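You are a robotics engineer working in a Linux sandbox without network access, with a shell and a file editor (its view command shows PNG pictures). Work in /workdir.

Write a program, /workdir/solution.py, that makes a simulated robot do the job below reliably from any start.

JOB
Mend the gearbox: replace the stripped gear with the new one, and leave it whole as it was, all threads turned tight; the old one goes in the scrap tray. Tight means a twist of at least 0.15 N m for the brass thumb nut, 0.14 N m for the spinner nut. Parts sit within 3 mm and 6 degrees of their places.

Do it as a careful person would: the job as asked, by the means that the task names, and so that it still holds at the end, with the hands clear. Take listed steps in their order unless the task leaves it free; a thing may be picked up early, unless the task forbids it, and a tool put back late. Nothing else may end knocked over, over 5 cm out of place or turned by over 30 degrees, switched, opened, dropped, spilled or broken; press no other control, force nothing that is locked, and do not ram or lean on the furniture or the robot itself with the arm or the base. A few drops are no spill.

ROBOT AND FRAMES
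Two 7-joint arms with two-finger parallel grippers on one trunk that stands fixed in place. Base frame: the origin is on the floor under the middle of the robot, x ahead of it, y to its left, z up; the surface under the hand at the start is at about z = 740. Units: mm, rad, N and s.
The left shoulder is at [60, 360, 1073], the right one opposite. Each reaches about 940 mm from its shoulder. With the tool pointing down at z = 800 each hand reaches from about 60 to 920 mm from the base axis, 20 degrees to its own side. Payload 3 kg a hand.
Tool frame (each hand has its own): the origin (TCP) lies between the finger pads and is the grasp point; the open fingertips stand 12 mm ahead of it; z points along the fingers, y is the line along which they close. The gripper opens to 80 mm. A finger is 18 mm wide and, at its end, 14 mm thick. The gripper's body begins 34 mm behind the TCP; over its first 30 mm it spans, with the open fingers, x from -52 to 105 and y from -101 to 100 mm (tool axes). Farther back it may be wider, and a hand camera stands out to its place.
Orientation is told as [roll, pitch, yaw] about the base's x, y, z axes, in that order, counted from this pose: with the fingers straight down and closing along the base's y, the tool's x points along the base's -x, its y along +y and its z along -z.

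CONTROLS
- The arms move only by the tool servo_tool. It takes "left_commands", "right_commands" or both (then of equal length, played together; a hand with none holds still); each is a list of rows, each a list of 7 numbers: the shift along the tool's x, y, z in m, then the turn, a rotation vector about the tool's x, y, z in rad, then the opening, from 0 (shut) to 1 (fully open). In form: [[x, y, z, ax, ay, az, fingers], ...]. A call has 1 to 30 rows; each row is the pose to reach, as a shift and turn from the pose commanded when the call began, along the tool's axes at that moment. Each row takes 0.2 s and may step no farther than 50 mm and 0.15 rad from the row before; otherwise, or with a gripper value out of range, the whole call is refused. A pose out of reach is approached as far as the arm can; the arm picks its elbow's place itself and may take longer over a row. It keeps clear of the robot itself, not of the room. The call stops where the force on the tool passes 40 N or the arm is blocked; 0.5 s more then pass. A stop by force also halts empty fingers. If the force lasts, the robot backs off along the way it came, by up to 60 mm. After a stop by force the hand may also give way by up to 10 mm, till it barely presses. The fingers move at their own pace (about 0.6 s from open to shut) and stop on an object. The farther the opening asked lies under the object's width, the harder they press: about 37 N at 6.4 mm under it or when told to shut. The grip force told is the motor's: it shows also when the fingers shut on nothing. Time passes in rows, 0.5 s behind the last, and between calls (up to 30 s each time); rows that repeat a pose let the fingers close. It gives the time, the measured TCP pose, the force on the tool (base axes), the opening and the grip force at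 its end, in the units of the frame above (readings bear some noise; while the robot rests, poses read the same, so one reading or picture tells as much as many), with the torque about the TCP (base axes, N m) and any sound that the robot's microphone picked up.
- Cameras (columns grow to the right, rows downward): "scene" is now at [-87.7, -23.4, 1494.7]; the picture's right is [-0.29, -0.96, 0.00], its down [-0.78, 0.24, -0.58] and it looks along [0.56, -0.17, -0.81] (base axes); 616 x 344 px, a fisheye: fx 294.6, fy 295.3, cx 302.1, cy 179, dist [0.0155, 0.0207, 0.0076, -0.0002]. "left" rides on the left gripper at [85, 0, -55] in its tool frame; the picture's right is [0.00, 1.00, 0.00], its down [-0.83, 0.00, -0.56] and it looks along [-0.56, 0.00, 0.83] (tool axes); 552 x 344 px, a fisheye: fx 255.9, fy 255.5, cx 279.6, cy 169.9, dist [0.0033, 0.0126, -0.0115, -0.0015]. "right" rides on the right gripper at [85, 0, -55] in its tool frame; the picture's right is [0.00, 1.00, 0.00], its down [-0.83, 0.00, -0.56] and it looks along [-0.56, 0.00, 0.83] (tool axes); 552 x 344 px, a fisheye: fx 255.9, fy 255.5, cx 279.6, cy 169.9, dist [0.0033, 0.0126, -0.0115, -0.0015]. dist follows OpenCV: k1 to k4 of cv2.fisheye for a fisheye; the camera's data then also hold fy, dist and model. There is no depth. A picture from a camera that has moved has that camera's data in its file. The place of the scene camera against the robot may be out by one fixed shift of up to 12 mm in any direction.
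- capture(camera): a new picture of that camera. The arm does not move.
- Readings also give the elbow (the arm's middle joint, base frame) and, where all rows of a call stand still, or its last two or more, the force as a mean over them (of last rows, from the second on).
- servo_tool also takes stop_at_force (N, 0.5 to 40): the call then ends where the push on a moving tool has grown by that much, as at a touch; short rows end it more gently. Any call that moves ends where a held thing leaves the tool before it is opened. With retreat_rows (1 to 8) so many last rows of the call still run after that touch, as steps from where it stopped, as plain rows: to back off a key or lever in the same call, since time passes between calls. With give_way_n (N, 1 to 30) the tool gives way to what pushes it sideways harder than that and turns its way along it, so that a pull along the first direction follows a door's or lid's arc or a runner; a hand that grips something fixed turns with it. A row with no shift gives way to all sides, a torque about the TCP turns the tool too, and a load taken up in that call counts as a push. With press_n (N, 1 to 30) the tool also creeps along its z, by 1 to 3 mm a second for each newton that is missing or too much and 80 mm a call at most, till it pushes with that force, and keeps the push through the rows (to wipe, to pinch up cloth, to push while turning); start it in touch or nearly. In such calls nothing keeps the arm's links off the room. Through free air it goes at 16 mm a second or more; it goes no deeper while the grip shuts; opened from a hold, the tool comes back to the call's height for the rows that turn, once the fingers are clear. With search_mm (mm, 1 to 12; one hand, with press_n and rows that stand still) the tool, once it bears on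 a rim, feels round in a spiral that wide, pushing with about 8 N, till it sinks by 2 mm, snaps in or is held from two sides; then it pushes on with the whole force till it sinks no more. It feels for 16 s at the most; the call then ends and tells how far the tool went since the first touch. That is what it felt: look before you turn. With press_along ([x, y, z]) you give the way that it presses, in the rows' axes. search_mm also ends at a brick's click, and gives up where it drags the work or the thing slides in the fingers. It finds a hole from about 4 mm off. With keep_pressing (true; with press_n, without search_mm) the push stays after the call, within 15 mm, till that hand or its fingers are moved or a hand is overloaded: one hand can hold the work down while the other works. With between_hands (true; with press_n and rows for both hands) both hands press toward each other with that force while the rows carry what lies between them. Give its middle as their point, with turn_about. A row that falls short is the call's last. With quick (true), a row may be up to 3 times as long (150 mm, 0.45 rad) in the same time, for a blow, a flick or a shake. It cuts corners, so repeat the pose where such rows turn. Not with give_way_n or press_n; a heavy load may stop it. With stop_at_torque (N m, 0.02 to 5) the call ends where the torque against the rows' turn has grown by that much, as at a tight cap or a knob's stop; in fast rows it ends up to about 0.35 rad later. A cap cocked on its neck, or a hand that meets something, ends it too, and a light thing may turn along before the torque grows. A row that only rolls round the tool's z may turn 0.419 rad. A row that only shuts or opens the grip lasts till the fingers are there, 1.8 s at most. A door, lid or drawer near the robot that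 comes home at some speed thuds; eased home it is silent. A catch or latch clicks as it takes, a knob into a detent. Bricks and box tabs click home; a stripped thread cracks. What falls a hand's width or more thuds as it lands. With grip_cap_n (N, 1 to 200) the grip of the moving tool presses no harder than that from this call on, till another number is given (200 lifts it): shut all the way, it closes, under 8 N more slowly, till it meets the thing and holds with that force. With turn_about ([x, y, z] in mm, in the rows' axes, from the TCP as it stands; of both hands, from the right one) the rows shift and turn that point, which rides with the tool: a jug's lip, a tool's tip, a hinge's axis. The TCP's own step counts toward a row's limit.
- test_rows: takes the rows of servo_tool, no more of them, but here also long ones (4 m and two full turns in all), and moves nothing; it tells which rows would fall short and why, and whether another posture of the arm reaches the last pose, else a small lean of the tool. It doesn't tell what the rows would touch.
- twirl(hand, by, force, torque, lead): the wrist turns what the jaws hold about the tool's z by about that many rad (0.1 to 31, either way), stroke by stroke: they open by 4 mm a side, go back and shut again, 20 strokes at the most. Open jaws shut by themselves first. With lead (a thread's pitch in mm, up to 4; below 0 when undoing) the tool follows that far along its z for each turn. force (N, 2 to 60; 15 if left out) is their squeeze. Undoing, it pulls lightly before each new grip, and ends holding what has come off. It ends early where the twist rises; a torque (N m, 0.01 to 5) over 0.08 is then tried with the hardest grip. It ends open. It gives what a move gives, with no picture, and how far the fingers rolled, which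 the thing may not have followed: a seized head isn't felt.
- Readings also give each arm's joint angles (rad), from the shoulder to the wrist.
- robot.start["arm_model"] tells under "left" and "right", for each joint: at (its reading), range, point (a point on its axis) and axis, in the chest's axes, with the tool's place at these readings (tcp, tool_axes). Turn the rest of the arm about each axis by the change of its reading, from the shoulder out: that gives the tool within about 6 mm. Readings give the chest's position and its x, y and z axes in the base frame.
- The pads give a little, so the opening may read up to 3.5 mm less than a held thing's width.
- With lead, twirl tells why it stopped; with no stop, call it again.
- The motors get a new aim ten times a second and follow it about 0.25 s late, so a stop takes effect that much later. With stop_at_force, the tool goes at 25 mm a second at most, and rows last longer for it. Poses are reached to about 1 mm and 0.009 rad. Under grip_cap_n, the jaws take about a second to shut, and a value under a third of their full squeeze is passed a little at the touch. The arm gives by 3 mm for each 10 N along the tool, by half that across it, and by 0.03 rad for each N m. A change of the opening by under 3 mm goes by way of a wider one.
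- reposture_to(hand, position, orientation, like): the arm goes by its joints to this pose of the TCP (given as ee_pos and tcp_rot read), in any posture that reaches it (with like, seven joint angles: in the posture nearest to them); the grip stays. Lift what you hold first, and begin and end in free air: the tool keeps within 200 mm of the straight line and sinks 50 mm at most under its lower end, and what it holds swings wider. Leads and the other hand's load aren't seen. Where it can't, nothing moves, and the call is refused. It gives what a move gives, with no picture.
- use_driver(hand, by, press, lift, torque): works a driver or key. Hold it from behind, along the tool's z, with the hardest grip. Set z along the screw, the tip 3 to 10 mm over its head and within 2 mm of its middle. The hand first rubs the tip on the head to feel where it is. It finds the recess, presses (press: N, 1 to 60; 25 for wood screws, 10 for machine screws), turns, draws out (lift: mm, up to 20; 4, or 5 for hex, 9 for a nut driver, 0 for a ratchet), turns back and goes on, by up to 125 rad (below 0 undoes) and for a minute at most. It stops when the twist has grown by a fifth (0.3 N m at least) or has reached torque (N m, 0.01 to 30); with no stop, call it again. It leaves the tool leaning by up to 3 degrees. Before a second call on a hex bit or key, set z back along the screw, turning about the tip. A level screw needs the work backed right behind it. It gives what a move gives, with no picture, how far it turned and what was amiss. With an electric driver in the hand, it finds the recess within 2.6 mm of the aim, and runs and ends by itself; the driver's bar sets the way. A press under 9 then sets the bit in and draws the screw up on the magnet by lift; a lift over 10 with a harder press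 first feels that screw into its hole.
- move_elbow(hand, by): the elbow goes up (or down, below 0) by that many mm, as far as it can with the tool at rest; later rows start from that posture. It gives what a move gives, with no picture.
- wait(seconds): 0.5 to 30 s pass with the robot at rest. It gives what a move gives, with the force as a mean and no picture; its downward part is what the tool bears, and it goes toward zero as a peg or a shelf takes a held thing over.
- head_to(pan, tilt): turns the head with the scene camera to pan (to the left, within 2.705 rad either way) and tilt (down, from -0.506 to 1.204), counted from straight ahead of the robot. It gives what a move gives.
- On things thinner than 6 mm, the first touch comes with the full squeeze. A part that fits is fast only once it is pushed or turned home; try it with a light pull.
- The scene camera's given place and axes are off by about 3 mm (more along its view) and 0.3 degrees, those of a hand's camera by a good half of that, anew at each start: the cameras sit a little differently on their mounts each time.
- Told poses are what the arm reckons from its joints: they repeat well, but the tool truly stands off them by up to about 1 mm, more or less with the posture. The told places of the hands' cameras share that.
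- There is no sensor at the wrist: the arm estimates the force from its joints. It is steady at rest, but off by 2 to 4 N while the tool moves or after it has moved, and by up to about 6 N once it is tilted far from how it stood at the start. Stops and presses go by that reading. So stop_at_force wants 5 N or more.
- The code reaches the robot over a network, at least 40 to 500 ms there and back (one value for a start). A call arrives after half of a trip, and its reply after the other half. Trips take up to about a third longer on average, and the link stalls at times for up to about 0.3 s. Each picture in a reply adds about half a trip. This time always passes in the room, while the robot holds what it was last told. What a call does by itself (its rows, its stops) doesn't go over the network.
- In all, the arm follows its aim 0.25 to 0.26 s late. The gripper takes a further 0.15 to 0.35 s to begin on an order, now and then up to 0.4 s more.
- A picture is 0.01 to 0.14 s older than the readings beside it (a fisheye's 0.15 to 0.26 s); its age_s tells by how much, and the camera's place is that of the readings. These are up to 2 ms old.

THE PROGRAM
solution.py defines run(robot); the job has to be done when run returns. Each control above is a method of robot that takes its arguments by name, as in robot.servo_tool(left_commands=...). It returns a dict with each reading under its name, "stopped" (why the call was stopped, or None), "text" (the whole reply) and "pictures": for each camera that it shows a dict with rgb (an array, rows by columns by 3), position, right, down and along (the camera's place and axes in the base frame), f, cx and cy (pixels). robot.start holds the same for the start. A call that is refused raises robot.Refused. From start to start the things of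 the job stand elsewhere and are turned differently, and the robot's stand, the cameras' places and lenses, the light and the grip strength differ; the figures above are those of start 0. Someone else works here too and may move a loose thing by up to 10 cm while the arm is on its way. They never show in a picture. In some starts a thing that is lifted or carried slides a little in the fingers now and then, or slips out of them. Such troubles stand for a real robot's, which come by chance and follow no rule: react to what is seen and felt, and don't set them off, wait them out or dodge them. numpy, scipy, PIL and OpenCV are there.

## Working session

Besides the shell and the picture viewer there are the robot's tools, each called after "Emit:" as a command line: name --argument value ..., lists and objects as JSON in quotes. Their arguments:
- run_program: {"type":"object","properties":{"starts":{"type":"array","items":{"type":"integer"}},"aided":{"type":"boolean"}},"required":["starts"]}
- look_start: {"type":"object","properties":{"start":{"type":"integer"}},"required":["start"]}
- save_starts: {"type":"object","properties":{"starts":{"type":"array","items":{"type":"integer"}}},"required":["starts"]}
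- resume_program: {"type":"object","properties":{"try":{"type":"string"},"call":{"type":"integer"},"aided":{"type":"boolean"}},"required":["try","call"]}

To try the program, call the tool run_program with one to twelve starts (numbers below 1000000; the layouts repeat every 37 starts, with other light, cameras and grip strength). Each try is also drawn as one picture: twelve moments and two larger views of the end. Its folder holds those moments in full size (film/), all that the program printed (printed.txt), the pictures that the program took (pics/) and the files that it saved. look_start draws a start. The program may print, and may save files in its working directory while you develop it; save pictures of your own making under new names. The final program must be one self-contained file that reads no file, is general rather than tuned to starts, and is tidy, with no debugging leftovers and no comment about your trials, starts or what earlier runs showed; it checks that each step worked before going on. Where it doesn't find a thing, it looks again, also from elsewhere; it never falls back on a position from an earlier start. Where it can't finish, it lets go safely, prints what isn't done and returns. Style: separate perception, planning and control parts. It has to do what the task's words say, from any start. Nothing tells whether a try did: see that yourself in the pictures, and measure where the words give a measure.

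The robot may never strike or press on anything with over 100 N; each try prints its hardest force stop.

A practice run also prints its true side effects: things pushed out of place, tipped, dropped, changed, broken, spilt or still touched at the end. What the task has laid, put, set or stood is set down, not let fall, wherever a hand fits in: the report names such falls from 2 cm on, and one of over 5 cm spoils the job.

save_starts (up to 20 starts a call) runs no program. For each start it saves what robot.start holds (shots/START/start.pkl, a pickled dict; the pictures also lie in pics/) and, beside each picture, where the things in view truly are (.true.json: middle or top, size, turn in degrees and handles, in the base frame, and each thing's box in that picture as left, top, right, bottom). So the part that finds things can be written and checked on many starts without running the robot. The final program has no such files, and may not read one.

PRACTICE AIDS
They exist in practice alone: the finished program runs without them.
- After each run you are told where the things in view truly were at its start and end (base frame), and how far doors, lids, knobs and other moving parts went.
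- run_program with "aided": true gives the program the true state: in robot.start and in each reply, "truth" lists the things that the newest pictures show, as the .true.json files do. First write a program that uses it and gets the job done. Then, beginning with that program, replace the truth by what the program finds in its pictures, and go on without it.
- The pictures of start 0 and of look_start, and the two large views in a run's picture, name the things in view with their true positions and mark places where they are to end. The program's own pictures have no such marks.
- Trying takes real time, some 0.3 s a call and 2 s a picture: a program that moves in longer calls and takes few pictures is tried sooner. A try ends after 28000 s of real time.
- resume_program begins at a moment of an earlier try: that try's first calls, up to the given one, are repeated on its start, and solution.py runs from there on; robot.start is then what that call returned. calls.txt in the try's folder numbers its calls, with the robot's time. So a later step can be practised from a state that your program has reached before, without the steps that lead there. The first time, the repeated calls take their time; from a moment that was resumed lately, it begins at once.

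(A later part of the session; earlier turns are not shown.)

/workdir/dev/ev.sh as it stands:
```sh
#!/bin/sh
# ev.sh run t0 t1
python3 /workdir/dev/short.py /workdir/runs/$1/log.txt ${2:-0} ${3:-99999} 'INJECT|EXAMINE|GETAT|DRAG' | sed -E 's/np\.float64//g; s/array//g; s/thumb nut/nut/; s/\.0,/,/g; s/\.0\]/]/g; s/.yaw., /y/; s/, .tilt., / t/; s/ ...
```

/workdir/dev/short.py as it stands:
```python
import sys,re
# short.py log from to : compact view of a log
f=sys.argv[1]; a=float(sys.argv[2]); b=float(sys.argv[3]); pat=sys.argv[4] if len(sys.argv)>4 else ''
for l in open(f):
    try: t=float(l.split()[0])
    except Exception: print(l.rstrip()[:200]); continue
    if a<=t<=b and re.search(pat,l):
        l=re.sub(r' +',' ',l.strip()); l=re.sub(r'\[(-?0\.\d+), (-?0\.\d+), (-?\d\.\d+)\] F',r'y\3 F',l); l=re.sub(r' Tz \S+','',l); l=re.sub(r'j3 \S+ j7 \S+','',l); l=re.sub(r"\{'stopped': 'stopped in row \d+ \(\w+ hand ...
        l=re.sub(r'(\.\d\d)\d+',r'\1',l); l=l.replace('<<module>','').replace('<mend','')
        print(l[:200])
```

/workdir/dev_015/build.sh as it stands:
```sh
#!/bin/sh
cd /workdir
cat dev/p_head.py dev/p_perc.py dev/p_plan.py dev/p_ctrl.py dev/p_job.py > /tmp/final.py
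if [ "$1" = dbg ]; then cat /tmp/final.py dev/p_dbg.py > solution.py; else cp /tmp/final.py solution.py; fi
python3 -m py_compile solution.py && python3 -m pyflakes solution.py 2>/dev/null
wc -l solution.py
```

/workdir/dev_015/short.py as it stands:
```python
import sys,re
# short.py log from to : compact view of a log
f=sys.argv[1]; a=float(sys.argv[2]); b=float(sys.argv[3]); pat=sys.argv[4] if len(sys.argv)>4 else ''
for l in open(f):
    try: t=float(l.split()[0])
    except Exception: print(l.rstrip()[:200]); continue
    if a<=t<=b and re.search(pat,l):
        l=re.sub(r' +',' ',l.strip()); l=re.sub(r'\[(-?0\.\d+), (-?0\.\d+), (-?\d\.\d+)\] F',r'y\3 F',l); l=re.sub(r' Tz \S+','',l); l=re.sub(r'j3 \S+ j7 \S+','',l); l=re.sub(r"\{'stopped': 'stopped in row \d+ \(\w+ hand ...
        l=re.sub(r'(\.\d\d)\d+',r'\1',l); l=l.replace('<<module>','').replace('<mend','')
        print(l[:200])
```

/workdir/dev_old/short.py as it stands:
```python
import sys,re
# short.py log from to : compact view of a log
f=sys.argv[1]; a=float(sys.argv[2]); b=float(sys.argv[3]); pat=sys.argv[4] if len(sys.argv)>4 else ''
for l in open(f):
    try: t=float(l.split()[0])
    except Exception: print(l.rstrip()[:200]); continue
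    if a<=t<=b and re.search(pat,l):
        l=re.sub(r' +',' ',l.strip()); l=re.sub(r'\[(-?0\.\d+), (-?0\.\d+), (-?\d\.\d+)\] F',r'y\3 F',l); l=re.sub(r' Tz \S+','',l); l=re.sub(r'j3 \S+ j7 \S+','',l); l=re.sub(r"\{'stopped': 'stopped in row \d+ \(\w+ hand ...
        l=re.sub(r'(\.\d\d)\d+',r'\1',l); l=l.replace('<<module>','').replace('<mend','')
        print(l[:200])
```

```bash
cd /workdir && python3 dev/short.py runs/019_start14/log.txt 1045 1110 | cut -c1-170; for s in 4 11; do echo "== $s"; sh dev/ev.sh 019_start$s; done
```

```text
1047.4 #544 carry<slide_on<attach l [749.8 106.6 899.2] y-1.56 F [0.6, -0.2, -1.9] w 35.0 g39  {gear gua [ 0.2 42.4 -10.2] y-89 t0}
1047.4 INJECT guard [749.99 105.81 857.04] ['slide_on']
1051.5 #545 feel_down<slide_on<attach l [750.5 105.1 866.2] y-1.56 F [0.9, -1.8, -0.2] w 41.0 g0  STOP the force on the tool changed 
1052.8 #546 feel_down<slide_on<attach l [750.5 104.9 866.6] y-1.56 F [1.7, -1.4, -0.5] w 0.0 g24  {gear gua [ -0.5 41.1 -11.6] y-90 t19}
1054.3 #547 check_load<feel_down<slide_on l [750.5 104.9 866.6] y-1.56 F [1.3, -1.3, -0.1] w 0.0 g24  {gear gua [ -0.5 41.1 -11.6] y-90 t19}
1055.8 #548 release<check_load<feel_down l [750.2 105.6 866.5] y-1.56 F [0.6, 0.3, -0.9] w 49.8 g0 
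1055.8 MISHAP the guard slipped out of the fingers
1057.0 #549 travel<close_on<detach l [749.8 105.7 927.8] y-1.56 F [2.5, -1.2, -2.5] w 49.8 g0 
1058.0 #550 travel<close_on<detach l [749.9 105.7 927.9] y-1.56 F [1.7, -0.7, -2.1] w 49.8 g0 
1059.4 #551 travel<close_on<detach l [749.3 106. 860.6] y-1.56 F [0.5, -0.8, -0.9] w 49.8 g0 
1061.2 #552 feel_down<close_on<detach l [750.3 105.7 835.6] y-1.56 F [0.9, -0.1, -0.8] w 49.8 g0 
1062.2 #553 feel_down<close_on<detach l [750.1 105.8 832.1] y-1.56 F [1.7, 0.1, 0.5] w 49.8 g0 
1064.1 #554 grip<close_on<detach l [750.1 105.8 832.2] y-1.57 F [2.0, -0.5, -1.5] w 35.3 g39  {new gear [-0.1 44.2 -1.2] y-68 t0}
1066.3 #555 detach<take<strip l [750.4 106.1 879.7] y-1.57 F [-0.2, -0.8, -3.6] w 35.3 g39 
1071.0 #556 carry<hover<lay_on l [745.8 392.6 801.5] y-1.58 F [0.5, -2.4, -2.2] w 35.3 g38 
1071.0 #557 capture left look<is_in_place<lay_on<put_away
1073.4 #558 travel<locate<lay_on l [744.8 392.9 927.5] y-1.58 F [1.2, -1.1, -3.2] w 35.3 g39 
1076.6 #559 travel<locate<lay_on l [728.7 415.5 928.1] y0.07 F [0.4, -0.6, -0.4] w 35.3 g40 
1076.6 #560 capture left look<locate<lay_on<put_away
1078.8 #561 travel<locate<lay_on l [728.9 415.2 927.3] y-1.47 F [0.8, -0.8, -1.4] w 35.3 g39 
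1078.8 #562 capture left look<locate<lay_on<put_away
1083.0 #563 travel<locate<lay_on l [848.2 413. 978.6] y0.05 F [1.3, -0.8, -0.6] w 35.3 g38 
1083.0 #564 capture left look<locate<lay_on<put_away
1086.3 #565 travel<locate<lay_on l [847.8 413.1 978.2] y-3.06 F [0.4, -1.1, -2.5] w 35.3 g39 
1086.3 #566 capture left look<locate<lay_on<put_away
1092.9 #567 travel<locate<lay_on l [729.2 555. 977.8] y0.27 F [1.9, -1.0, -1.1] w 35.3 g39 
1092.9 #568 capture left look<locate<lay_on<put_away
1096.3 #569 travel<locate<lay_on l [728.1 554.8 978. ] y-2.85 F [0.7, -0.8, -1.4] w 35.3 g39 
1096.3 #570 capture left look<locate<lay_on<put_away
1102.3 #571 travel<locate<lay_on l [588. 415.9 977.5] y0.09 F [1.1, 0.7, -2.5] w 35.3 g39 
1102.3 #572 capture left look<locate<lay_on<put_away
1105.4 #573 travel<locate<lay_on l [588.1 414.9 977.8] y-3.02 F [0.8, -1.8, -2.4] w 35.3 g38 
1105.4 #574 capture left look<locate<lay_on<put_away
== 4
334.2 INJECT second nut [716.8 459.0 865.5 ] ['carry']
367.1 EXAMINE second nut [710. 455.7 747. ] True [710. 455.1 749. ] yaw 9 lean 0 TRUE ([711, 455, 756], y11 t0)
367.1 GETAT second nut [710. 455.1 749. ] lean 0 side 1 pitch 0
469.5 GETAT stripped gear [614.5 60.5 740. ] lean 0 side -1 pitch 0
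514.3 GETAT new gear [684.7 -98.2 740. ] lean 0 side 1 pitch 0
529.8 INJECT new gear [649.1 199.8 858.4] ['carry', 'slide_on']
574.7 EXAMINE new gear [651.8 198.2 747. ] True [652.5 197.5 740. ] yaw 113 lean 0 TRUE ([653, 197, 763], y-139 t0)
574.7 GETAT new gear [652.5 197.5 740. ] lean 0 side 1 pitch 0
598.1 INJECT new gear [600. 300. 812.9] ['lower']
611.3 GETAT new gear [597.5 300. 740. ] lean 0 side 1 pitch 0
630.5 INJECT new gear [750.0 200.0 894.7 ] ['slide_on']
686.7 EXAMINE new gear [611.6 60.9 747. ] True [614.5 59.5 740. ] yaw -28 lean 0 TRUE ([615, 59, 763], y-59 t0)
686.7 GETAT new gear [614.5 59.5 740. ] lean 0 side 1 pitch 0
735.3 GETAT guard [743.6 486.4 757. ] lean 0 side 1 pitch 0
774.3 GETAT first nut [622.9 526.0 749. ] lean 0 side 1 pitch 0
791.4 INJECT first nut [623.9 526.0 803.8 ] ['carry', 'start_thread']
824.0 EXAMINE first nut [624.6 526.5 747. ] True [624.6 525.9 749. ] yaw 46 lean 0 TRUE ([625, 526, 756], y39 t0)
824.0 GETAT first nut [624.6 525.9 749. ] lean 0 side 1 pitch 0
961.4 GETAT second nut [622.8 404.5 749. ] lean 0 side 1 pitch 0
1092.3 GETAT propeller [687.6 466.1 749. ] lean 0 side 1 pitch 0
1104.8 INJECT propeller [664.9 386.4 802.1 ] ['carry', 'slide_on']
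1152.4 EXAMINE propeller [664.9 380.1 747. ] True [664.9 382.6 749. ] yaw -91 lean 0 TRUE ([665, 382, 754], y-91 t0)
1152.4 GETAT propeller [664.9 382.6 749. ] lean 0 side 1 pitch 0
1168.5 INJECT propeller [627.1 252.0 820. ] ['carry', 'slide_on']
1215.0 EXAMINE propeller [617.2 209.9 747. ] True [614.7 207.4 740. ] yaw -91 lean 0 TRUE ([616, 207, 745], y-92 t0)
1234.4 DRAG Pose(pos=([614.7, 207.4, 762. ]), yaw=-4.4e-16, pitch=(0.0)) [544.7 207.4 762. ]
1261.1 EXAMINE propeller [554.8 210.1 747. ] True [554.8 207.6 740. ] yaw -89 lean 0 TRUE ([556, 207, 745], y-90 t0)
1261.1 GETAT propeller [554.8 207.6 740. ] lean 0 side 1 pitch 0
1294.6 EXAMINE propeller [555.4 209.7 747. ] True [555.4 207.2 740. ] yaw -89 lean 0 TRUE ([556, 207, 745], y-90 t0)
1294.6 GETAT propeller [555.4 207.2 740. ] lean 0 side 1 pitch 0
1328.3 EXAMINE propeller [556.0 209.2 747. ] True [556.0 206.7 740. ] yaw -89 lean 0 TRUE ([556, 207, 745], y-90 t0)
1328.3 GETAT propeller [556.0 206.7 740. ] lean 0 side 1 pitch 0
1362.2 EXAMINE propeller [555.5 209.4 747. ] True [555.5 206.9 740. ] yaw -89 lean 0 TRUE ([556, 207, 745], y-90 t0)
1362.2 GETAT propeller [555.5 206.9 740. ] lean 0 side 1 pitch 0
1396.0 EXAMINE propeller [555.6 209.9 747. ] True [555.6 207.4 740. ] yaw -89 lean 0 TRUE ([556, 207, 745], y-90 t0)
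1396.0 GETAT propeller [555.6 207.4 740. ] lean 0 side 1 pitch 0
1430.0 EXAMINE propeller [555.8 209.5 747. ] True [555.8 207.0 740. ] yaw -89 lean 0 TRUE ([556, 207, 745], y-90 t0)
1430.0 GETAT propeller [555.8 207.0 740. ] lean 0 side 1 pitch 0
1464.2 EXAMINE propeller [555.4 210.0 747. ] True [555.4 207.5 740. ] yaw -89 lean 0 TRUE ([556, 207, 745], y-90 t0)
1464.2 GETAT propeller [555.4 207.5 740. ] lean 0 side 1 pitch 0
1498.3 EXAMINE propeller [555.5 209.6 747. ] True [555.5 207.1 740. ] yaw -89 lean 0 TRUE ([556, 207, 745], y-90 t0)
1498.3 GETAT propeller [555.5 207.1 740. ] lean 0 side 1 pitch 0
1532.2 EXAMINE propeller [555.6 210.1 747. ] True [555.6 207.6 740. ] yaw -89 lean 0 TRUE ([556, 207, 745], y-90 t0)
1532.2 GETAT propeller [555.6 207.6 740. ] lean 0 side 1 pitch 0
1566.3 EXAMINE propeller [555.7 210.2 747. ] True [555.7 207.7 740. ] yaw -89 lean 0 TRUE ([556, 207, 745], y-90 t0)
1566.3 GETAT propeller [555.7 207.7 740. ] lean 0 side 1 pitch 0
1600.7 EXAMINE propeller [555.9 210.2 747. ] True [555.9 207.7 740. ] yaw -89 lean 0 TRUE ([556, 207, 745], y-90 t0)
1600.7 GETAT propeller [555.9 207.7 740. ] lean 0 side 1 pitch 0
1634.8 EXAMINE propeller [555.5 209.8 747. ] True [555.5 207.3 740. ] yaw -89 lean 0 TRUE ([556, 207, 745], y-90 t0)
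1634.8 GETAT propeller [555.5 207.3 740. ] lean 0 side 1 pitch 0
1668.6 EXAMINE propeller [555.6 210.3 747. ] True [555.6 207.8 740. ] yaw -89 lean 0 TRUE ([556, 207, 745], y-90 t0)
1668.6 GETAT propeller [555.6 207.8 740. ] lean 0 side 1 pitch 0
1702.5 EXAMINE propeller [555.7 209.8 747. ] True [555.7 207.3 740. ] yaw -89 lean 0 TRUE ([556, 207, 745], y-90 t0)
1702.5 GETAT propeller [555.7 207.3 740. ] lean 0 side 1 pitch 0
== 11
105.2 INJECT spinner nut [624.3 465.4 774. ] ['lower']
143.8 EXAMINE spinner nut [621.8 465.5 747. ] True [623.0 465.5 749. ] yaw 11 lean 0 TRUE ([624, 465, 765], y11 t0)
143.8 GETAT spinner nut [623.0 465.5 749. ] lean 0 side 1 pitch 0
165.8 INJECT spinner nut [624.3 465.4 767.8] ['lower']
186.7 INJECT propeller [668.1 199.1 868. ] ['carry']
232.8 EXAMINE propeller [666.7 205.3 747. ] True [669.2 200.3 740. ] yaw -89 lean 0 TRUE ([668, 200, 745], y-90 t0)
253.6 DRAG Pose(pos=([667.1, 200.3 , 763.3]), yaw=-4.4e-16, pitch=(-0.1)) [589.3 278.0 763.3]
283.7 EXAMINE propeller [664.0 212.3 747. ] True [666.5 204.8 740. ] yaw -89 lean 0 TRUE ([665, 205, 745], y-89 t0)
304.3 DRAG Pose(pos=([664.4, 204.8, 763.3]), yaw=0, pitch=(-0.1)) [614.9 254.3 763.3]
335.6 EXAMINE propeller [657.5 218.3 747. ] True [660.0 213.3 740. ] yaw -90 lean 0 TRUE ([659, 213, 745], y-90 t0)
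354.3 DRAG Pose(pos=([660.0, 213.3, 762. ]), yaw=-4.4e-16, pitch=(0.0)) [610.5 262.8 762. ]
573.7 INJECT guard [722.6 164.7 894.3 ] ['carry']
616.0 EXAMINE guard [648.4 220.9 747. ] True [648.4 217.5 740. ] yaw -76 lean 0 TRUE ([649, 217, 744], y-76 t0)
644.2 INJECT stripped gear [750.0 200.2 868.4 ] ['detach']
712.0 EXAMINE stripped gear [612.0 62.4 747. ] True [615.7 60.2 740. ] yaw -28 lean 0 TRUE ([615, 60, 763], y-112 t0)
712.0 GETAT stripped gear [615.7 60.2 740. ] lean 0 side -1 pitch 0
735.5 INJECT stripped gear [613.7 60.2 827.2 ] ['carry']
773.8 EXAMINE stripped gear [613.2 61.5 747. ] True [614.6 60.8 740. ] yaw -45 lean 0 TRUE ([614, 60, 763], y-113 t0)
773.8 GETAT stripped gear [614.6 60.8 740. ] lean 0 side -1 pitch 0
819.3 GETAT new gear [603.8 183.5 746. ] lean 0 side 1 pitch 0
```

```bash
cd /workdir && for s in 1 16 10; do echo "== $s"; sh dev/ev.sh 019_start$s | grep -v "GETAT.*lean 0 side 1 pitch 0"; done
```

```text
== 1
102.2 INJECT spinner nut [617.7 366.5 802. ] ['carry']
136.2 EXAMINE spinner nut [617.0 345.7 747. ] True [620.6 342.7 740. ] yaw 318 lean 115 TRUE ([627, 338, 751], y32 t115)
136.2 GETAT spinner nut [620.6 342.7 740. ] lean 115 side 1 pitch 20
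197.0 EXAMINE spinner nut [614.0 254.4 747. ] True [614.6 249.0 740. ] yaw 403 lean 115 TRUE ([621, 254, 751], y-49 t115)
197.0 GETAT spinner nut [614.6 249.0 740. ] lean 115 side 1 pitch -14 back
267.2 EXAMINE spinner nut [595.4 334.4 747. ] True [599.6 334.4 740. ] yaw 617 lean 0 TRUE ([601, 334, 756], y173 t0)
285.7 INJECT spinner nut [598.0 335.1 803.3 ] ['carry']
316.9 EXAMINE spinner nut [597.1 345.3 747. ] True [601.3 342.3 740. ] yaw 635 lean 0 TRUE ([602, 342, 756], y-163 t0)
456.0 INJECT first nut [622.8 574.7 803. ] ['carry']
491.8 EXAMINE first nut [622.2 560.1 747. ] True [622.2 560.7 749. ] yaw 41 lean 0 TRUE ([622, 561, 756], y28 t0)
614.4 INJECT second nut [700.8 499.7 803. ] ['carry']
647.4 EXAMINE second nut [649.6 486.4 747. ] True [652.0 487.6 749. ] yaw 26 lean 180 TRUE ([652, 488, 756], y-177 t180)
647.4 GETAT second nut [652.0 487.6 749. ] lean 180 side 1 pitch -35 back
711.7 EXAMINE second nut [597.3 369.2 747. ] True [600.9 373.4 740. ] yaw 86 lean 90 TRUE ([600, 372, 752], y171 t90)
711.7 GETAT second nut [600.9 373.4 740. ] lean 90 side 1 pitch 45
774.2 EXAMINE second nut [601.4 298.5 747. ] True [604.4 299.1 740. ] yaw -6 lean 0 TRUE ([605, 299, 747], y131 t0)
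791.8 INJECT second nut [619.8 428.8 804.2 ] ['carry']
824.0 EXAMINE second nut [617.2 427.4 747. ] True [620.8 420.8 740. ] yaw 268 lean 52 TRUE ([620, 423, 751], y178 t59)
824.0 GETAT second nut [620.8 420.8 740. ] lean 52 side 1 pitch 0 back
888.7 EXAMINE second nut [598.0 350.9 747. ] True [601.0 350.9 740. ] yaw 88 lean 0 TRUE ([601, 352, 747], y-3 t0)
912.2 INJECT second nut [701.0 499.7 928. ] []
941.3 EXAMINE second nut [720.8 511.1 747. ] True [719.6 511.1 749. ] yaw 103 lean 0 TRUE ([720, 512, 756], y14 t0)
941.3 GETAT second nut [719.6 511.1 749. ] lean 0 side 1 pitch 10
1078.5 GETAT stripped gear [599.0 300.5 740. ] lean 0 side 1 pitch -10
1088.9 INJECT stripped gear [614.2 276.8 827. ] ['carry']
1167.8 EXAMINE stripped gear [609.8 279.1 747. ] True [609.8 282.0 740. ] yaw -27 lean 0 TRUE ([609, 282, 763], y-107 t0)
1167.8 GETAT stripped gear [609.8 282.0 740. ] lean 0 side 1 pitch -10
1236.5 INJECT new gear [648.8 248.4 858.1] ['carry', 'slide_on']
1280.0 EXAMINE new gear [654.9 246.0 747. ] True [655.7 246.0 740. ] yaw 153 lean 0 TRUE ([656, 246, 763], y107 t0)
1330.7 INJECT new gear [749.9 249.9 875.2 ] ['slide_on']
1467.4 EXAMINE new gear [668.7 134.7 747. ] True [670.9 131.0 740. ] yaw 241 lean 0 TRUE ([671, 132, 763], y-169 t0)
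1514.0 INJECT new gear [612.0 247.9 826.7 ] ['carry', 'slide_on']
1557.8 EXAMINE new gear [606.7 248.0 747. ] True [611.1 246.6 740. ] yaw 310 lean 0 TRUE ([612, 248, 763], y-165 t0)
1617.9 INJECT guard [625.3 272.3 842. ] ['carry', 'slide_on']
1662.9 EXAMINE guard [619.9 306.9 747. ] True [619.9 301.8 740. ] yaw -90 lean 0 TRUE ([620, 303, 744], y-90 t0)
1681.7 DRAG Pose(pos=([619.9 , 301.8, 760. ]), yaw=-4.4e-16, pitch=(0.0)) [549.9 301.8 760. ]
1706.3 EXAMINE guard [549.9 306.1 747. ] True [551.6 302.7 740. ] yaw -90 lean 0 TRUE ([551, 303, 744], y-90 t0)
1722.0 INJECT guard [694.6 222.7 896.9 ] ['carry', 'slide_on']
1780.8 EXAMINE guard [728.4 259.6 747. ] False TRUE ([717, 263, 766], y-103 t90)
1805.0 EXAMINE guard [708.3 260.2 811. ] False TRUE ([717, 263, 766], y-103 t90)
1838.5 EXAMINE guard [701.4 262.0 811. ] False TRUE ([717, 263, 766], y-103 t90)
== 16
127.4 INJECT propeller [665.5 285.7 802. ] ['carry']
160.6 EXAMINE propeller [664.7 282.6 747. ] True [664.7 285.1 749. ] yaw -89 lean 0 TRUE ([666, 285, 754], y-90 t0)
268.5 INJECT first nut [613.1 100.1 836.6] ['carry']
315.6 EXAMINE first nut [611.3 102.8 747. ] True [614.3 99.8 740. ] yaw 47 lean 0 TRUE ([614, 100, 747], y53 t0)
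332.8 INJECT first nut [617.1 189. 804.1 ] ['carry']
363.6 EXAMINE first nut [613.1 192.1 747. ] True [616.1 187.9 740. ] yaw 47 lean 0 TRUE ([616, 188, 747], y53 t0)
388.1 INJECT first nut [624.5 425.8 771.0] ['lower']
508.8 INJECT guard [679. 221.5 803. ] ['carry']
540.2 EXAMINE guard [692.9 281.6 747. ] True [692.9 279.9 755. ] yaw -97 lean 0 TRUE ([694, 279, 754], y-94 t6)
561.4 INJECT guard [744.8 342.8 773.6] ['lower']
610.9 GETAT stripped gear [599. 165.5 740. ] lean 0 side -1 pitch 0
630.5 INJECT stripped gear [697.2 17.8 853.1 ] ['carry']
701.6 EXAMINE stripped gear [652.3 -22.4 747. ] True [656.6 -8.6 748. ] yaw 224 lean 119 TRUE ([647, -18, 761], y3 t109)
701.6 GETAT stripped gear [656.6 -8.6 748. ] lean 119 side 1 pitch -37 back
771.4 EXAMINE stripped gear [ 626.6 -135.5 747. ] True [ 629.5 -137.6 740. ] yaw 47 lean 0 TRUE ([630, -137, 763], y62 t0)
771.4 GETAT stripped gear [ 629.5 -137.6 740. ] lean 0 side -1 pitch 0
871.8 INJECT guard [659.0 185.0 827.5 ] ['carry', 'slide_on']
915.9 EXAMINE guard [682.0 218.3 747. ] True [659.7 232.1 740. ] yaw -105 lean 0 TRUE ([657, 226, 749], y-91 t4)
934.4 DRAG Pose(pos=([659.7, 232.1, 760. ]), yaw=-4.4e-16, pitch=(0.0)) [581.9 154.3 760. ]
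958.7 EXAMINE guard [641. 213.6 747. ] True [642.7 210.1 740. ] yaw -90 lean 0 TRUE ([642, 211, 744], y-90 t0)
977.9 DRAG Pose(pos=([642.7, 210.1, 760. ]), yaw=0, pitch=(0.0)) [572.7 210.1 760. ]
1001.9 EXAMINE guard [574.1 214.0 747. ] True [574.1 210.6 740. ] yaw -87 lean 0 TRUE ([574, 211, 744], y-88 t0)
1189.1 INJECT second nut [621.6 276.9 804. ] ['carry', 'start_thread']
1220.6 EXAMINE second nut [617.1 242.3 747. ] True [621.3 245.3 740. ] yaw -46 lean 180 TRUE ([621, 245, 747], y33 t180)
1220.6 GETAT second nut [621.3 245.3 740. ] lean 180 side 1 pitch -37 back
1285.8 EXAMINE second nut [598.1 174.8 747. ] True [600.5 180.2 740. ] yaw 86 lean 90 TRUE ([600, 178, 752], y-180 t90)
1285.8 GETAT second nut [600.5 180.2 740. ] lean 90 side 1 pitch -30 back
1347.2 EXAMINE second nut [596.9 110.1 747. ] True [599.3 108.9 740. ] yaw 95 lean 0 TRUE ([599, 109, 747], y110 t0)
1368.7 INJECT second nut [667.8 77.7 850. ] ['carry', 'start_thread']
1412.5 EXAMINE second nut [684.3 70.7 747. ] True [684.9 70.1 740. ] yaw 552 lean 90 TRUE ([684, 70, 747], y-84 t0)
1412.5 GETAT second nut [684.9 70.1 740. ] lean 90 side 1 pitch -35 back
1477.1 EXAMINE second nut [608.4 73.2 747. ] True [610.2 69.0 740. ] yaw 625 lean 90 TRUE ([611, 71, 752], y-179 t90)
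1477.1 GETAT second nut [610.2 69.0 740. ] lean 90 side -1 pitch -35 back
1551.2 EXAMINE second nut [597.5 -4.5 747. ] True [599.3 -5.7 740. ] yaw 634 lean 0 TRUE ([600, -6, 747], y125 t0)
1694.9 INJECT propeller [695.4 99.8 897.2 ] ['carry', 'slide_on']
1741.1 EXAMINE propeller [674.7 101.6 747. ] True [672.2 99.1 740. ] yaw -83 lean 0 TRUE ([672, 100, 745], y-79 t180)
1762.1 DRAG Pose(pos=([670.1, 99.1, 763.3]), yaw=4.4e-16, pitch=(-0.1)) [600.1 99.1 763.3]
1793.7 EXAMINE propeller [662.2 101.2 747. ] True [664.7 98.7 740. ] yaw -85 lean 0 TRUE ([665, 99, 745], y-80 t180)
1814.7 DRAG Pose(pos=([662.6, 98.7 , 763.3]), yaw=0, pitch=(-0.1)) [592.6 98.7 763.3]
1844.4 EXAMINE propeller [651.7 100.7 747. ] True [654.2 98.2 740. ] yaw -85 lean 0 TRUE ([654, 99, 745], y-80 t180)
1863.5 DRAG Pose(pos=([654.2, 98.2, 762. ]), yaw=4.4e-16, pitch=(0.0)) [584.2 98.2 762. ]
== 10
98.6 INJECT spinner nut [694.9 249.5 897. ] ['carry']
142.0 EXAMINE spinner nut [679.4 248. 747. ] False TRUE ([684, 249, 756], y70 t0)
167.4 EXAMINE spinner nut [699.8 281.1 747. ] False TRUE ([684, 249, 756], y70 t0)
192.6 EXAMINE spinner nut [699.8 218.8 747. ] False TRUE ([684, 249, 756], y70 t0)
217.8 EXAMINE spinner nut [707.9 210.7 811. ] False TRUE ([684, 249, 756], y70 t0)
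245.0 EXAMINE spinner nut [577.8 191.1 747. ] False TRUE ([684, 249, 756], y70 t0)
272.5 EXAMINE spinner nut [707.4 224.3 747. ] False TRUE ([684, 249, 756], y70 t0)
298.1 EXAMINE spinner nut [680.9 251.5 747. ] False TRUE ([684, 249, 756], y70 t0)
323.0 EXAMINE spinner nut [708.3 286.5 747. ] False TRUE ([684, 249, 756], y70 t0)
346.8 EXAMINE spinner nut [782.4 204.1 854. ] False TRUE ([684, 249, 756], y70 t0)
370.9 EXAMINE spinner nut [714.3 228.8 830. ] False TRUE ([684, 249, 756], y70 t0)
396.5 EXAMINE spinner nut [715.2 306.7 811. ] False TRUE ([684, 249, 756], y70 t0)
421.6 EXAMINE spinner nut [643.8 218.4 747. ] False TRUE ([684, 249, 756], y70 t0)
449.0 EXAMINE spinner nut [727.8 203.0 830. ] False TRUE ([684, 249, 756], y70 t0)
476.9 EXAMINE spinner nut [920.5 72.1 747. ] False TRUE ([684, 249, 756], y70 t0)
506.8 EXAMINE spinner nut [697.7 230.5 811. ] False TRUE ([684, 249, 756], y70 t0)
533.2 EXAMINE spinner nut [909.6 360.7 747. ] False TRUE ([684, 249, 756], y70 t0)
565.4 EXAMINE spinner nut [907.2 306.2 747. ] False TRUE ([684, 249, 756], y70 t0)
596.6 EXAMINE spinner nut [907.9 448.0 747. ] False TRUE ([684, 249, 756], y70 t0)
633.5 EXAMINE spinner nut [541.8 573.0 747. ] False TRUE ([684, 249, 756], y70 t0)
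660.9 EXAMINE spinner nut [518.5 649.3 747. ] False TRUE ([684, 249, 756], y70 t0)
687.6 EXAMINE spinner nut [519.3 649.4 747. ] False TRUE ([684, 249, 756], y70 t0)
713.1 EXAMINE spinner nut [539.5 409.8 747. ] False TRUE ([684, 249, 756], y70 t0)
736.6 EXAMINE spinner nut [765.6 194.3 811. ] False TRUE ([684, 249, 756], y70 t0)
761.1 EXAMINE spinner nut [770.2 196.9 830. ] False TRUE ([684, 249, 756], y70 t0)
786.9 EXAMINE spinner nut [769.3 195.2 854. ] False TRUE ([684, 249, 756], y70 t0)
814.4 EXAMINE spinner nut [896.1 453.6 747. ] False TRUE ([684, 249, 756], y70 t0)
842.1 EXAMINE spinner nut [897.2 361.7 747. ] False TRUE ([684, 249, 756], y70 t0)
867.8 EXAMINE spinner nut [897.2 361.7 747. ] False TRUE ([684, 249, 756], y70 t0)
893.3 EXAMINE spinner nut [897.2 361.7 747. ] False TRUE ([684, 249, 756], y70 t0)
916.9 EXAMINE spinner nut [712.0 220.7 811. ] False TRUE ([684, 249, 756], y70 t0)
949.4 EXAMINE spinner nut [528.9 573.8 747. ] False TRUE ([684, 249, 756], y70 t0)
973.9 EXAMINE spinner nut [ 533.1 -160.7 747. ] False TRUE ([684, 249, 756], y70 t0)
999.8 EXAMINE spinner nut [685.2 255.0 747. ] False TRUE ([684, 249, 756], y70 t0)
1024.8 EXAMINE spinner nut [711.3 281.5 830. ] False TRUE ([684, 249, 756], y70 t0)
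1053.9 EXAMINE spinner nut [530.8 524.0 747. ] False TRUE ([684, 249, 756], y70 t0)
1077.0 EXAMINE spinner nut [708.4 287.3 811. ] False TRUE ([684, 249, 756], y70 t0)
1104.9 EXAMINE spinner nut [670.0 247. 747. ] True [692.8 248.8 740. ] yaw 197 lean 90 TRUE ([684, 249, 756], y70 t0)
  File "solution.py", line 1645, in run
    _run(Spy(robot))
    ~~~~^^^^^^^^^^^^
  File "solution.py", line 1595, in run
    stage()
    ~~~~~^^
  File "solution.py", line 1400, in mend
    self.persist(*self.steps[0][1:])
    ~~~~~~~~~~~~^^^^^^^^^^^^^^^^^^^^
  File "solution.py", line 1410, in persist
    return step(part)
  File "solution.py", line 1428, in strip
    self.take(part, [Hold(self.worker.arm)])
    ~~~~~~~~~^^^^^^^^^^^^^^^^^^^^^^^^^^^^^^^
  File "solution.py", line 1479, in take
    thing, hold = self.get_at(part, wanted)
                  ~~~~~~~~~~~^^^^^^^^^^^^^^
  File "solution.py", line 1662, in g
    r = f(self, *a, **k); after(self, r, *a); return r
                          ~~~~~^^^^^^^^^^^^^
  File "solution.py", line 1668, in <lambda>
    _wrap(Job, 'get_at', lambda s, r, part, w: LOG('GETAT', part.name, r[0].pos, 'lean %.0f' % np.degrees(r[0].kind.lean), 'lump' * (r[0].kind.slack >
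                                                                                                                           ~~~~~~~^~~~~~~~~~~~~~~~~~~~
TypeError: can't multiply sequence by non-int of type 'numpy.bool'
```

```bash
cd /workdir; ls; ls dev; wc -l dev/p_*.py; cat dev/build.sh; cat dev/p_head.py
```

```text
__pycache__
dev
dev_015
dev_old
pics
runs
shots
solution.py
start0
v
base.py
build.sh
cam.py
caps.py
e1.py
e2.py
e3.py
e4.py
e5.py
e6.py
e7.py
e8.py
ed.py
ev.sh
j1.py
mont.py
p_ctrl.py
p_dbg.py
p_head.py
p_inj.py
p_job.py
p_perc.py
p_plan.py
short.py
tp.py
triples.py
truth.py
x1.py
x2.py
  176 dev/p_ctrl.py
   46 dev/p_dbg.py
  276 dev/p_head.py
   48 dev/p_inj.py
  548 dev/p_job.py
  313 dev/p_perc.py
  288 dev/p_plan.py
 1695 total
#!/bin/sh
# build.sh [dbg [p_slip maxrow only]]
cd /workdir
cat dev/p_head.py dev/p_perc.py dev/p_plan.py dev/p_ctrl.py dev/p_job.py > /tmp/final.py
if [ "$1" = dbg ]; then (cat /tmp/final.py dev/p_dbg.py; sed "s/@P@/${2:-0}/; s/@R@/${3:-30}/; s/@O@/${4:-all}/" dev/p_inj.py) > solution.py; else cp /tmp/final.py solution.py; fi
python3 -m py_compile solution.py && python3 -m pyflakes solution.py 2>/dev/null
wc -l solution.py
"""Mend the gearbox: strip it down, swap the gear and build it up again.

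The model describes the parts and the hand, perception finds things in the hand cameras'
pictures, planning picks hands, postures, paths and resting places, control moves the hands,
and the job ties the steps together. Lengths are in mm, angles in rad, places in the base frame.
"""
from dataclasses import dataclass, replace
from functools import lru_cache
from itertools import product

import cv2
import numpy as np
from scipy.ndimage import distance_transform_edt, gaussian_filter, map_coordinates, maximum_filter
from scipy.optimize import minimize
from scipy.spatial.transform import Rotation

# ----------------------------------------------------------------------------------------
# Model
# ----------------------------------------------------------------------------------------

TABLE = 740.0
UP = np.array([0.0, 0.0, 1.0])
QUARTER = np.pi / 2
TOOL_DOWN = np.diag([-1.0, 1.0, -1.0])
FULL_OPENING = 80.0
FINGERTIP = 12.0
FINGER_ROOM = 14.0
EMPTY_GRIP = 6.2    # shut fingers read no more than this on the bare shaft


class Trouble(Exception):
    """A step has failed."""


class Lost(Trouble):
    """A thing cannot be found or got at."""


class Mishap(Trouble):
    """A step has failed in a way that a new attempt may put right."""


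class Missed(Mishap):
    """The fingers did not get hold of the part."""


class Slipped(Mishap):
    """The part has left the fingers and lies somewhere near the given thing."""

    def __init__(self, thing):
        super().__init__(f"the {thing.kind.name} slipped out of the fingers")
        self.thing = thing


def heading(angle):
    return np.array([np.cos(angle), np.sin(angle)])


def wrap(angle, period=2 * np.pi):
    return (angle + period / 2) % period - period / 2


def at(xy, z):
    return np.array([xy[0], xy[1], z], float)


def distance(a, b):
    """Distance across the table."""
    return float(np.hypot(a[0] - b[0], a[1] - b[1]))


def spun(points, yaw):
    return Rotation.from_euler("z", yaw).apply(points)


def box(xs, ys, zs):
    return np.array(list(product(xs, ys, zs)), float)


def prism(outline, zs):
    return np.array([(x, y, z) for x, y in outline for z in zs], float)


def drum(radius, zs, centre=(0, 0)):
    return prism(centre + radius * heading(np.arange(32) * np.pi / 16).T, zs)


def cone(*rings):
    return np.vstack([drum(radius, (z,)) for radius, z in rings])


def plate(length, width, corner, zs):
    x, y = length / 2 - corner, width / 2 - corner
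    return np.vstack([drum(corner, zs, centre) for centre in product((-x, x), (-y, y))])


@dataclass(frozen=True, eq=False)
class Kind:
    """A kind of thing. Its own frame lies mid-underside, with x along its length."""
    name: str
    colour: str
    pieces: tuple           # convex solids, each a set of points
    level: float            # the height at which its outline shows best
    round: bool = False
    shown: int = None       # only so many pieces show its colour, the others mirror the ground
    holes: tuple = ()       # in its top: place along x, radius
    width: float = 0.0      # between the pads
    slack: float = 3.5      # by how much the opening may read less
    grip: float = 0.0       # height of the grip over its underside
    depth: float = 0.0      # how far ahead of the TCP that grip lies
    offset: float = 0.0     # how far along the tool's x its middle is held
    seat: float = 0.0       # height of its underside in the gearbox
    pitch: float = 0.0
    thread: float = 0.0     # length of thread engaged when it is home
    torque: float = 0.0
    leans: tuple = ()       # degrees from upright at which it can come to rest
    lean: float = 0.0
    astray: "Kind" = None   # the part that this is, while it lies toppled or in an odd place

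    @property
    def part(self):
        return self.astray or self

    @property
    def height(self):
        return max(piece[:, 2].max() for piece in self.pieces)

    @property
    def radius(self):
        return max(np.hypot(piece[:, 0], piece[:, 1]).max() for piece in self.pieces)

    def toppled(self, degrees):
        """This kind fallen over towards its x. It is gripped across its widest ring."""
        ring = max(self.pieces, key=lambda piece: piece[:, 0].max())
        turn = Rotation.from_euler("y", degrees, degrees=True)
        pieces = [turn.apply(piece - ring.mean(axis=0)) for piece in self.pieces]
        middle = -np.vstack(pieces)[:, 2].min()
        return replace(self, pieces=tuple(piece + middle * UP for piece in pieces), round=degrees == 180,
                       shown=self.shown if degrees < 60 else None, width=2 * self.radius,
                       grip=max(middle, 9), depth=7, lean=np.radians(degrees), astray=self)

    def as_lump(self):
        """This kind as something to be gripped from any side, however wide it then is."""
        width = min(2 * self.radius, FULL_OPENING - FINGER_ROOM)
        return replace(self, round=True, width=width, slack=width - EMPTY_GRIP, lean=0.0)


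STUD_OFFSET = 56.0
DECK = 807.0
SHAFT_TOP = 876.0
LEAFLET_SLOPE = 2.0
LEAFLET_HEIGHT = 270.0
BLADE = prism([(8, 3), (40, 15), (75, 12), (95, 6), (100, 0), (95, -5), (75, -7), (40, -7), (8, -3)], (4, 6))

NEW_GEAR = Kind("new gear", "grey", (drum(29, (0, 8)), drum(8, (8, 46))), level=6, round=True,
                width=16, grip=38, seat=808, leans=(119,))
OLD_GEAR = replace(NEW_GEAR, name="stripped gear", colour="tan")
GUARD = Kind("guard", "red", (plate(136, 36, 8, (0, 8)),), level=4,
             holes=((-STUD_OFFSET, 3), (0, 8.8), (STUD_OFFSET, 3)), width=36, grip=10.5, offset=44, seat=822)
NUT = Kind("thumb nut", "brass", (drum(11.5, (5, 14)), drum(7.6, (0, 5))), level=9.5, round=True,
           width=23, grip=15, seat=830, pitch=0.8, thread=5.2, torque=0.15, leans=(52, 90, 180))
NUTS = (replace(NUT, name="first thumb nut"), replace(NUT, name="second thumb nut"))
PROPELLER = Kind("propeller", "grey", (drum(9, (0, 10)), BLADE, spun(BLADE, np.pi)), level=5,
                 holes=((0, 3.3),), width=18, grip=13, seat=854)
SPINNER = Kind("spinner nut", "grey", (cone((13, 15), (9.5, 23)), cone((9.5, 23), (3, 32)),
                                       drum(13.5, (4, 15)), drum(7, (0, 4))), level=20, round=True, shown=2,
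               width=27, grip=14, seat=864, pitch=1.0, thread=6.4, torque=0.14, leans=(32, 90, 115))
TRAY = Kind("scrap tray", "red", (plate(150, 120, 12, (0, 4)),
                                  *(box((-68, 68), (s * 56, s * 60), (0, 28)) for s in (1, -1)),
                                  *(box((s * 71, s * 75), (-53, 53), (0, 28)) for s in (1, -1))), level=20)
BOARD = Kind("parts board", "tan", (box((-125, 125), (-85, 85), (0, 9)), drum(6, (0, 24), (95, 0)),
                                    *(box((-5, 35), (s * 32, s * 40), (0, 17)) for s in (1, -1))), level=6)
STAND = Kind("gearbox", "blue", (box((-80, 80), (-50, 50), (0, 9)), box((-68, 68), (-21, 21), (0, DECK - TABLE)),
                                 box((-22, 22), (-48, -21), (0, 18)), drum(8, (60, 77), (35, 0)),
                                 drum(3, (60, SHAFT_TOP - TABLE)),
                                 *(drum(radius, (60, top), (s * STUD_OFFSET, 0))
                                   for radius, top in ((7, 82), (2.5, 97)) for s in (1, -1))), level=5)

STRIP_ORDER = (SPINNER, PROPELLER, *NUTS, GUARD)
BUILD_ORDER = (NEW_GEAR, GUARD, *NUTS, PROPELLER, SPINNER)


@dataclass(frozen=True, eq=False)
class Thing:
    """Something of a known kind at a place."""
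    kind: Kind
    pos: np.ndarray
    yaw: float = 0.0

    @property
    def pieces(self):
        return [self.pos + spun(piece, self.yaw) for piece in self.kind.pieces]

    def point(self, along, across=0.0, up=0.0):
        return self.pos + spun([along, across, up], self.yaw)


def seated(part, stand):
    """The part at its place in the gearbox."""
    along = {NUTS[0]: STUD_OFFSET, NUTS[1]: -STUD_OFFSET}.get(part, 0)
    return Thing(part, at(stand.point(along), part.seat), stand.yaw)


@dataclass(frozen=True, eq=False)
class Pose:
    """A tool pose: pitched about the closing line, then turned by yaw (not wrapped)."""
    pos: np.ndarray
    yaw: float = 0.0
    pitch: float = 0.0

    @property
    def axes(self):
        return Rotation.from_euler("yz", [self.pitch, self.yaw]).as_matrix() @ TOOL_DOWN

    def to_base(self, points):
        return self.pos + points @ self.axes.T

    def to_tool(self, points):
        return (points - self.pos) @ self.axes

    def shifted(self, by):
        return replace(self, pos=self.pos + by)

    def turned(self, by):
        return replace(self, yaw=self.yaw + by)

    def at_height(self, z):
        return replace(self, pos=at(self.pos, z))

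    def over(self, xy):
        return replace(self, pos=at(xy, self.pos[2]))

    def line_to(self, end, step=40.0):
        """Poses along a straight move, each within one row's reach of the one before."""
        shift, roll, tilt = end.pos - self.pos, end.yaw - self.yaw, end.pitch - self.pitch
        length, turn = np.linalg.norm(shift), abs(roll) + abs(tilt)
        count = max(length / step, turn / 0.14)
        if self.pitch == end.pitch == 0:
            count = min(count, max(length / 0.5, turn / 0.41))      # rows that only roll may turn farther
        shares = np.linspace(0, 1, max(1, int(np.ceil(count - 1e-6))) + 1)[1:-1]
        return [Pose(self.pos + s * shift, self.yaw + s * roll, self.pitch + s * tilt) for s in shares] + [end]


@dataclass(frozen=True)
class Load:
    """A part in the fingers, told by how it and the hand stood when it was lifted."""
    thing: Thing
    pose: Pose

    @property
    def kind(self):
        return self.thing.kind

    def pieces(self, pose):
        return [pose.to_base(self.pose.to_tool(piece)) for piece in self.thing.pieces]

    def hang(self, pose):
        """How far it reaches down from the TCP."""
        return pose.pos[2] - np.vstack(self.pieces(pose))[:, 2].min()

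    def yaw(self, pose):
        return self.thing.yaw + pose.yaw - self.pose.yaw


def finger_boxes(opening):
    """The fingers as ranges of x, y and z in the tool frame."""
    half = opening / 2
    return [((-10, 10), (s * half, s * (half + thickness)), zs) for s in (1, -1)
            for thickness, zs in ((15, (-5, 12)), (22, (-16, -5)), (29, (-34, -16)))]


BODY_BOXES = [((-22, 22), (-102, 102), (-44, -32)), ((-33, 33), (-102, 102), (-110, -42)),
              ((-42, 0), (-40, 40), (-46, -38)), ((-52, 0), (-40, 40), (-110, -45)),
              ((62, 75), (-25, 25), (-50, -38)), ((62, 94), (-25, 25), (-62, -49)),
              ((62, 107), (-25, 25), (-110, -62)), ((-55, 62), (-55, 55), (-150, -70)),
              ((-70, 70), (-70, 70), (-260, -150))]
```

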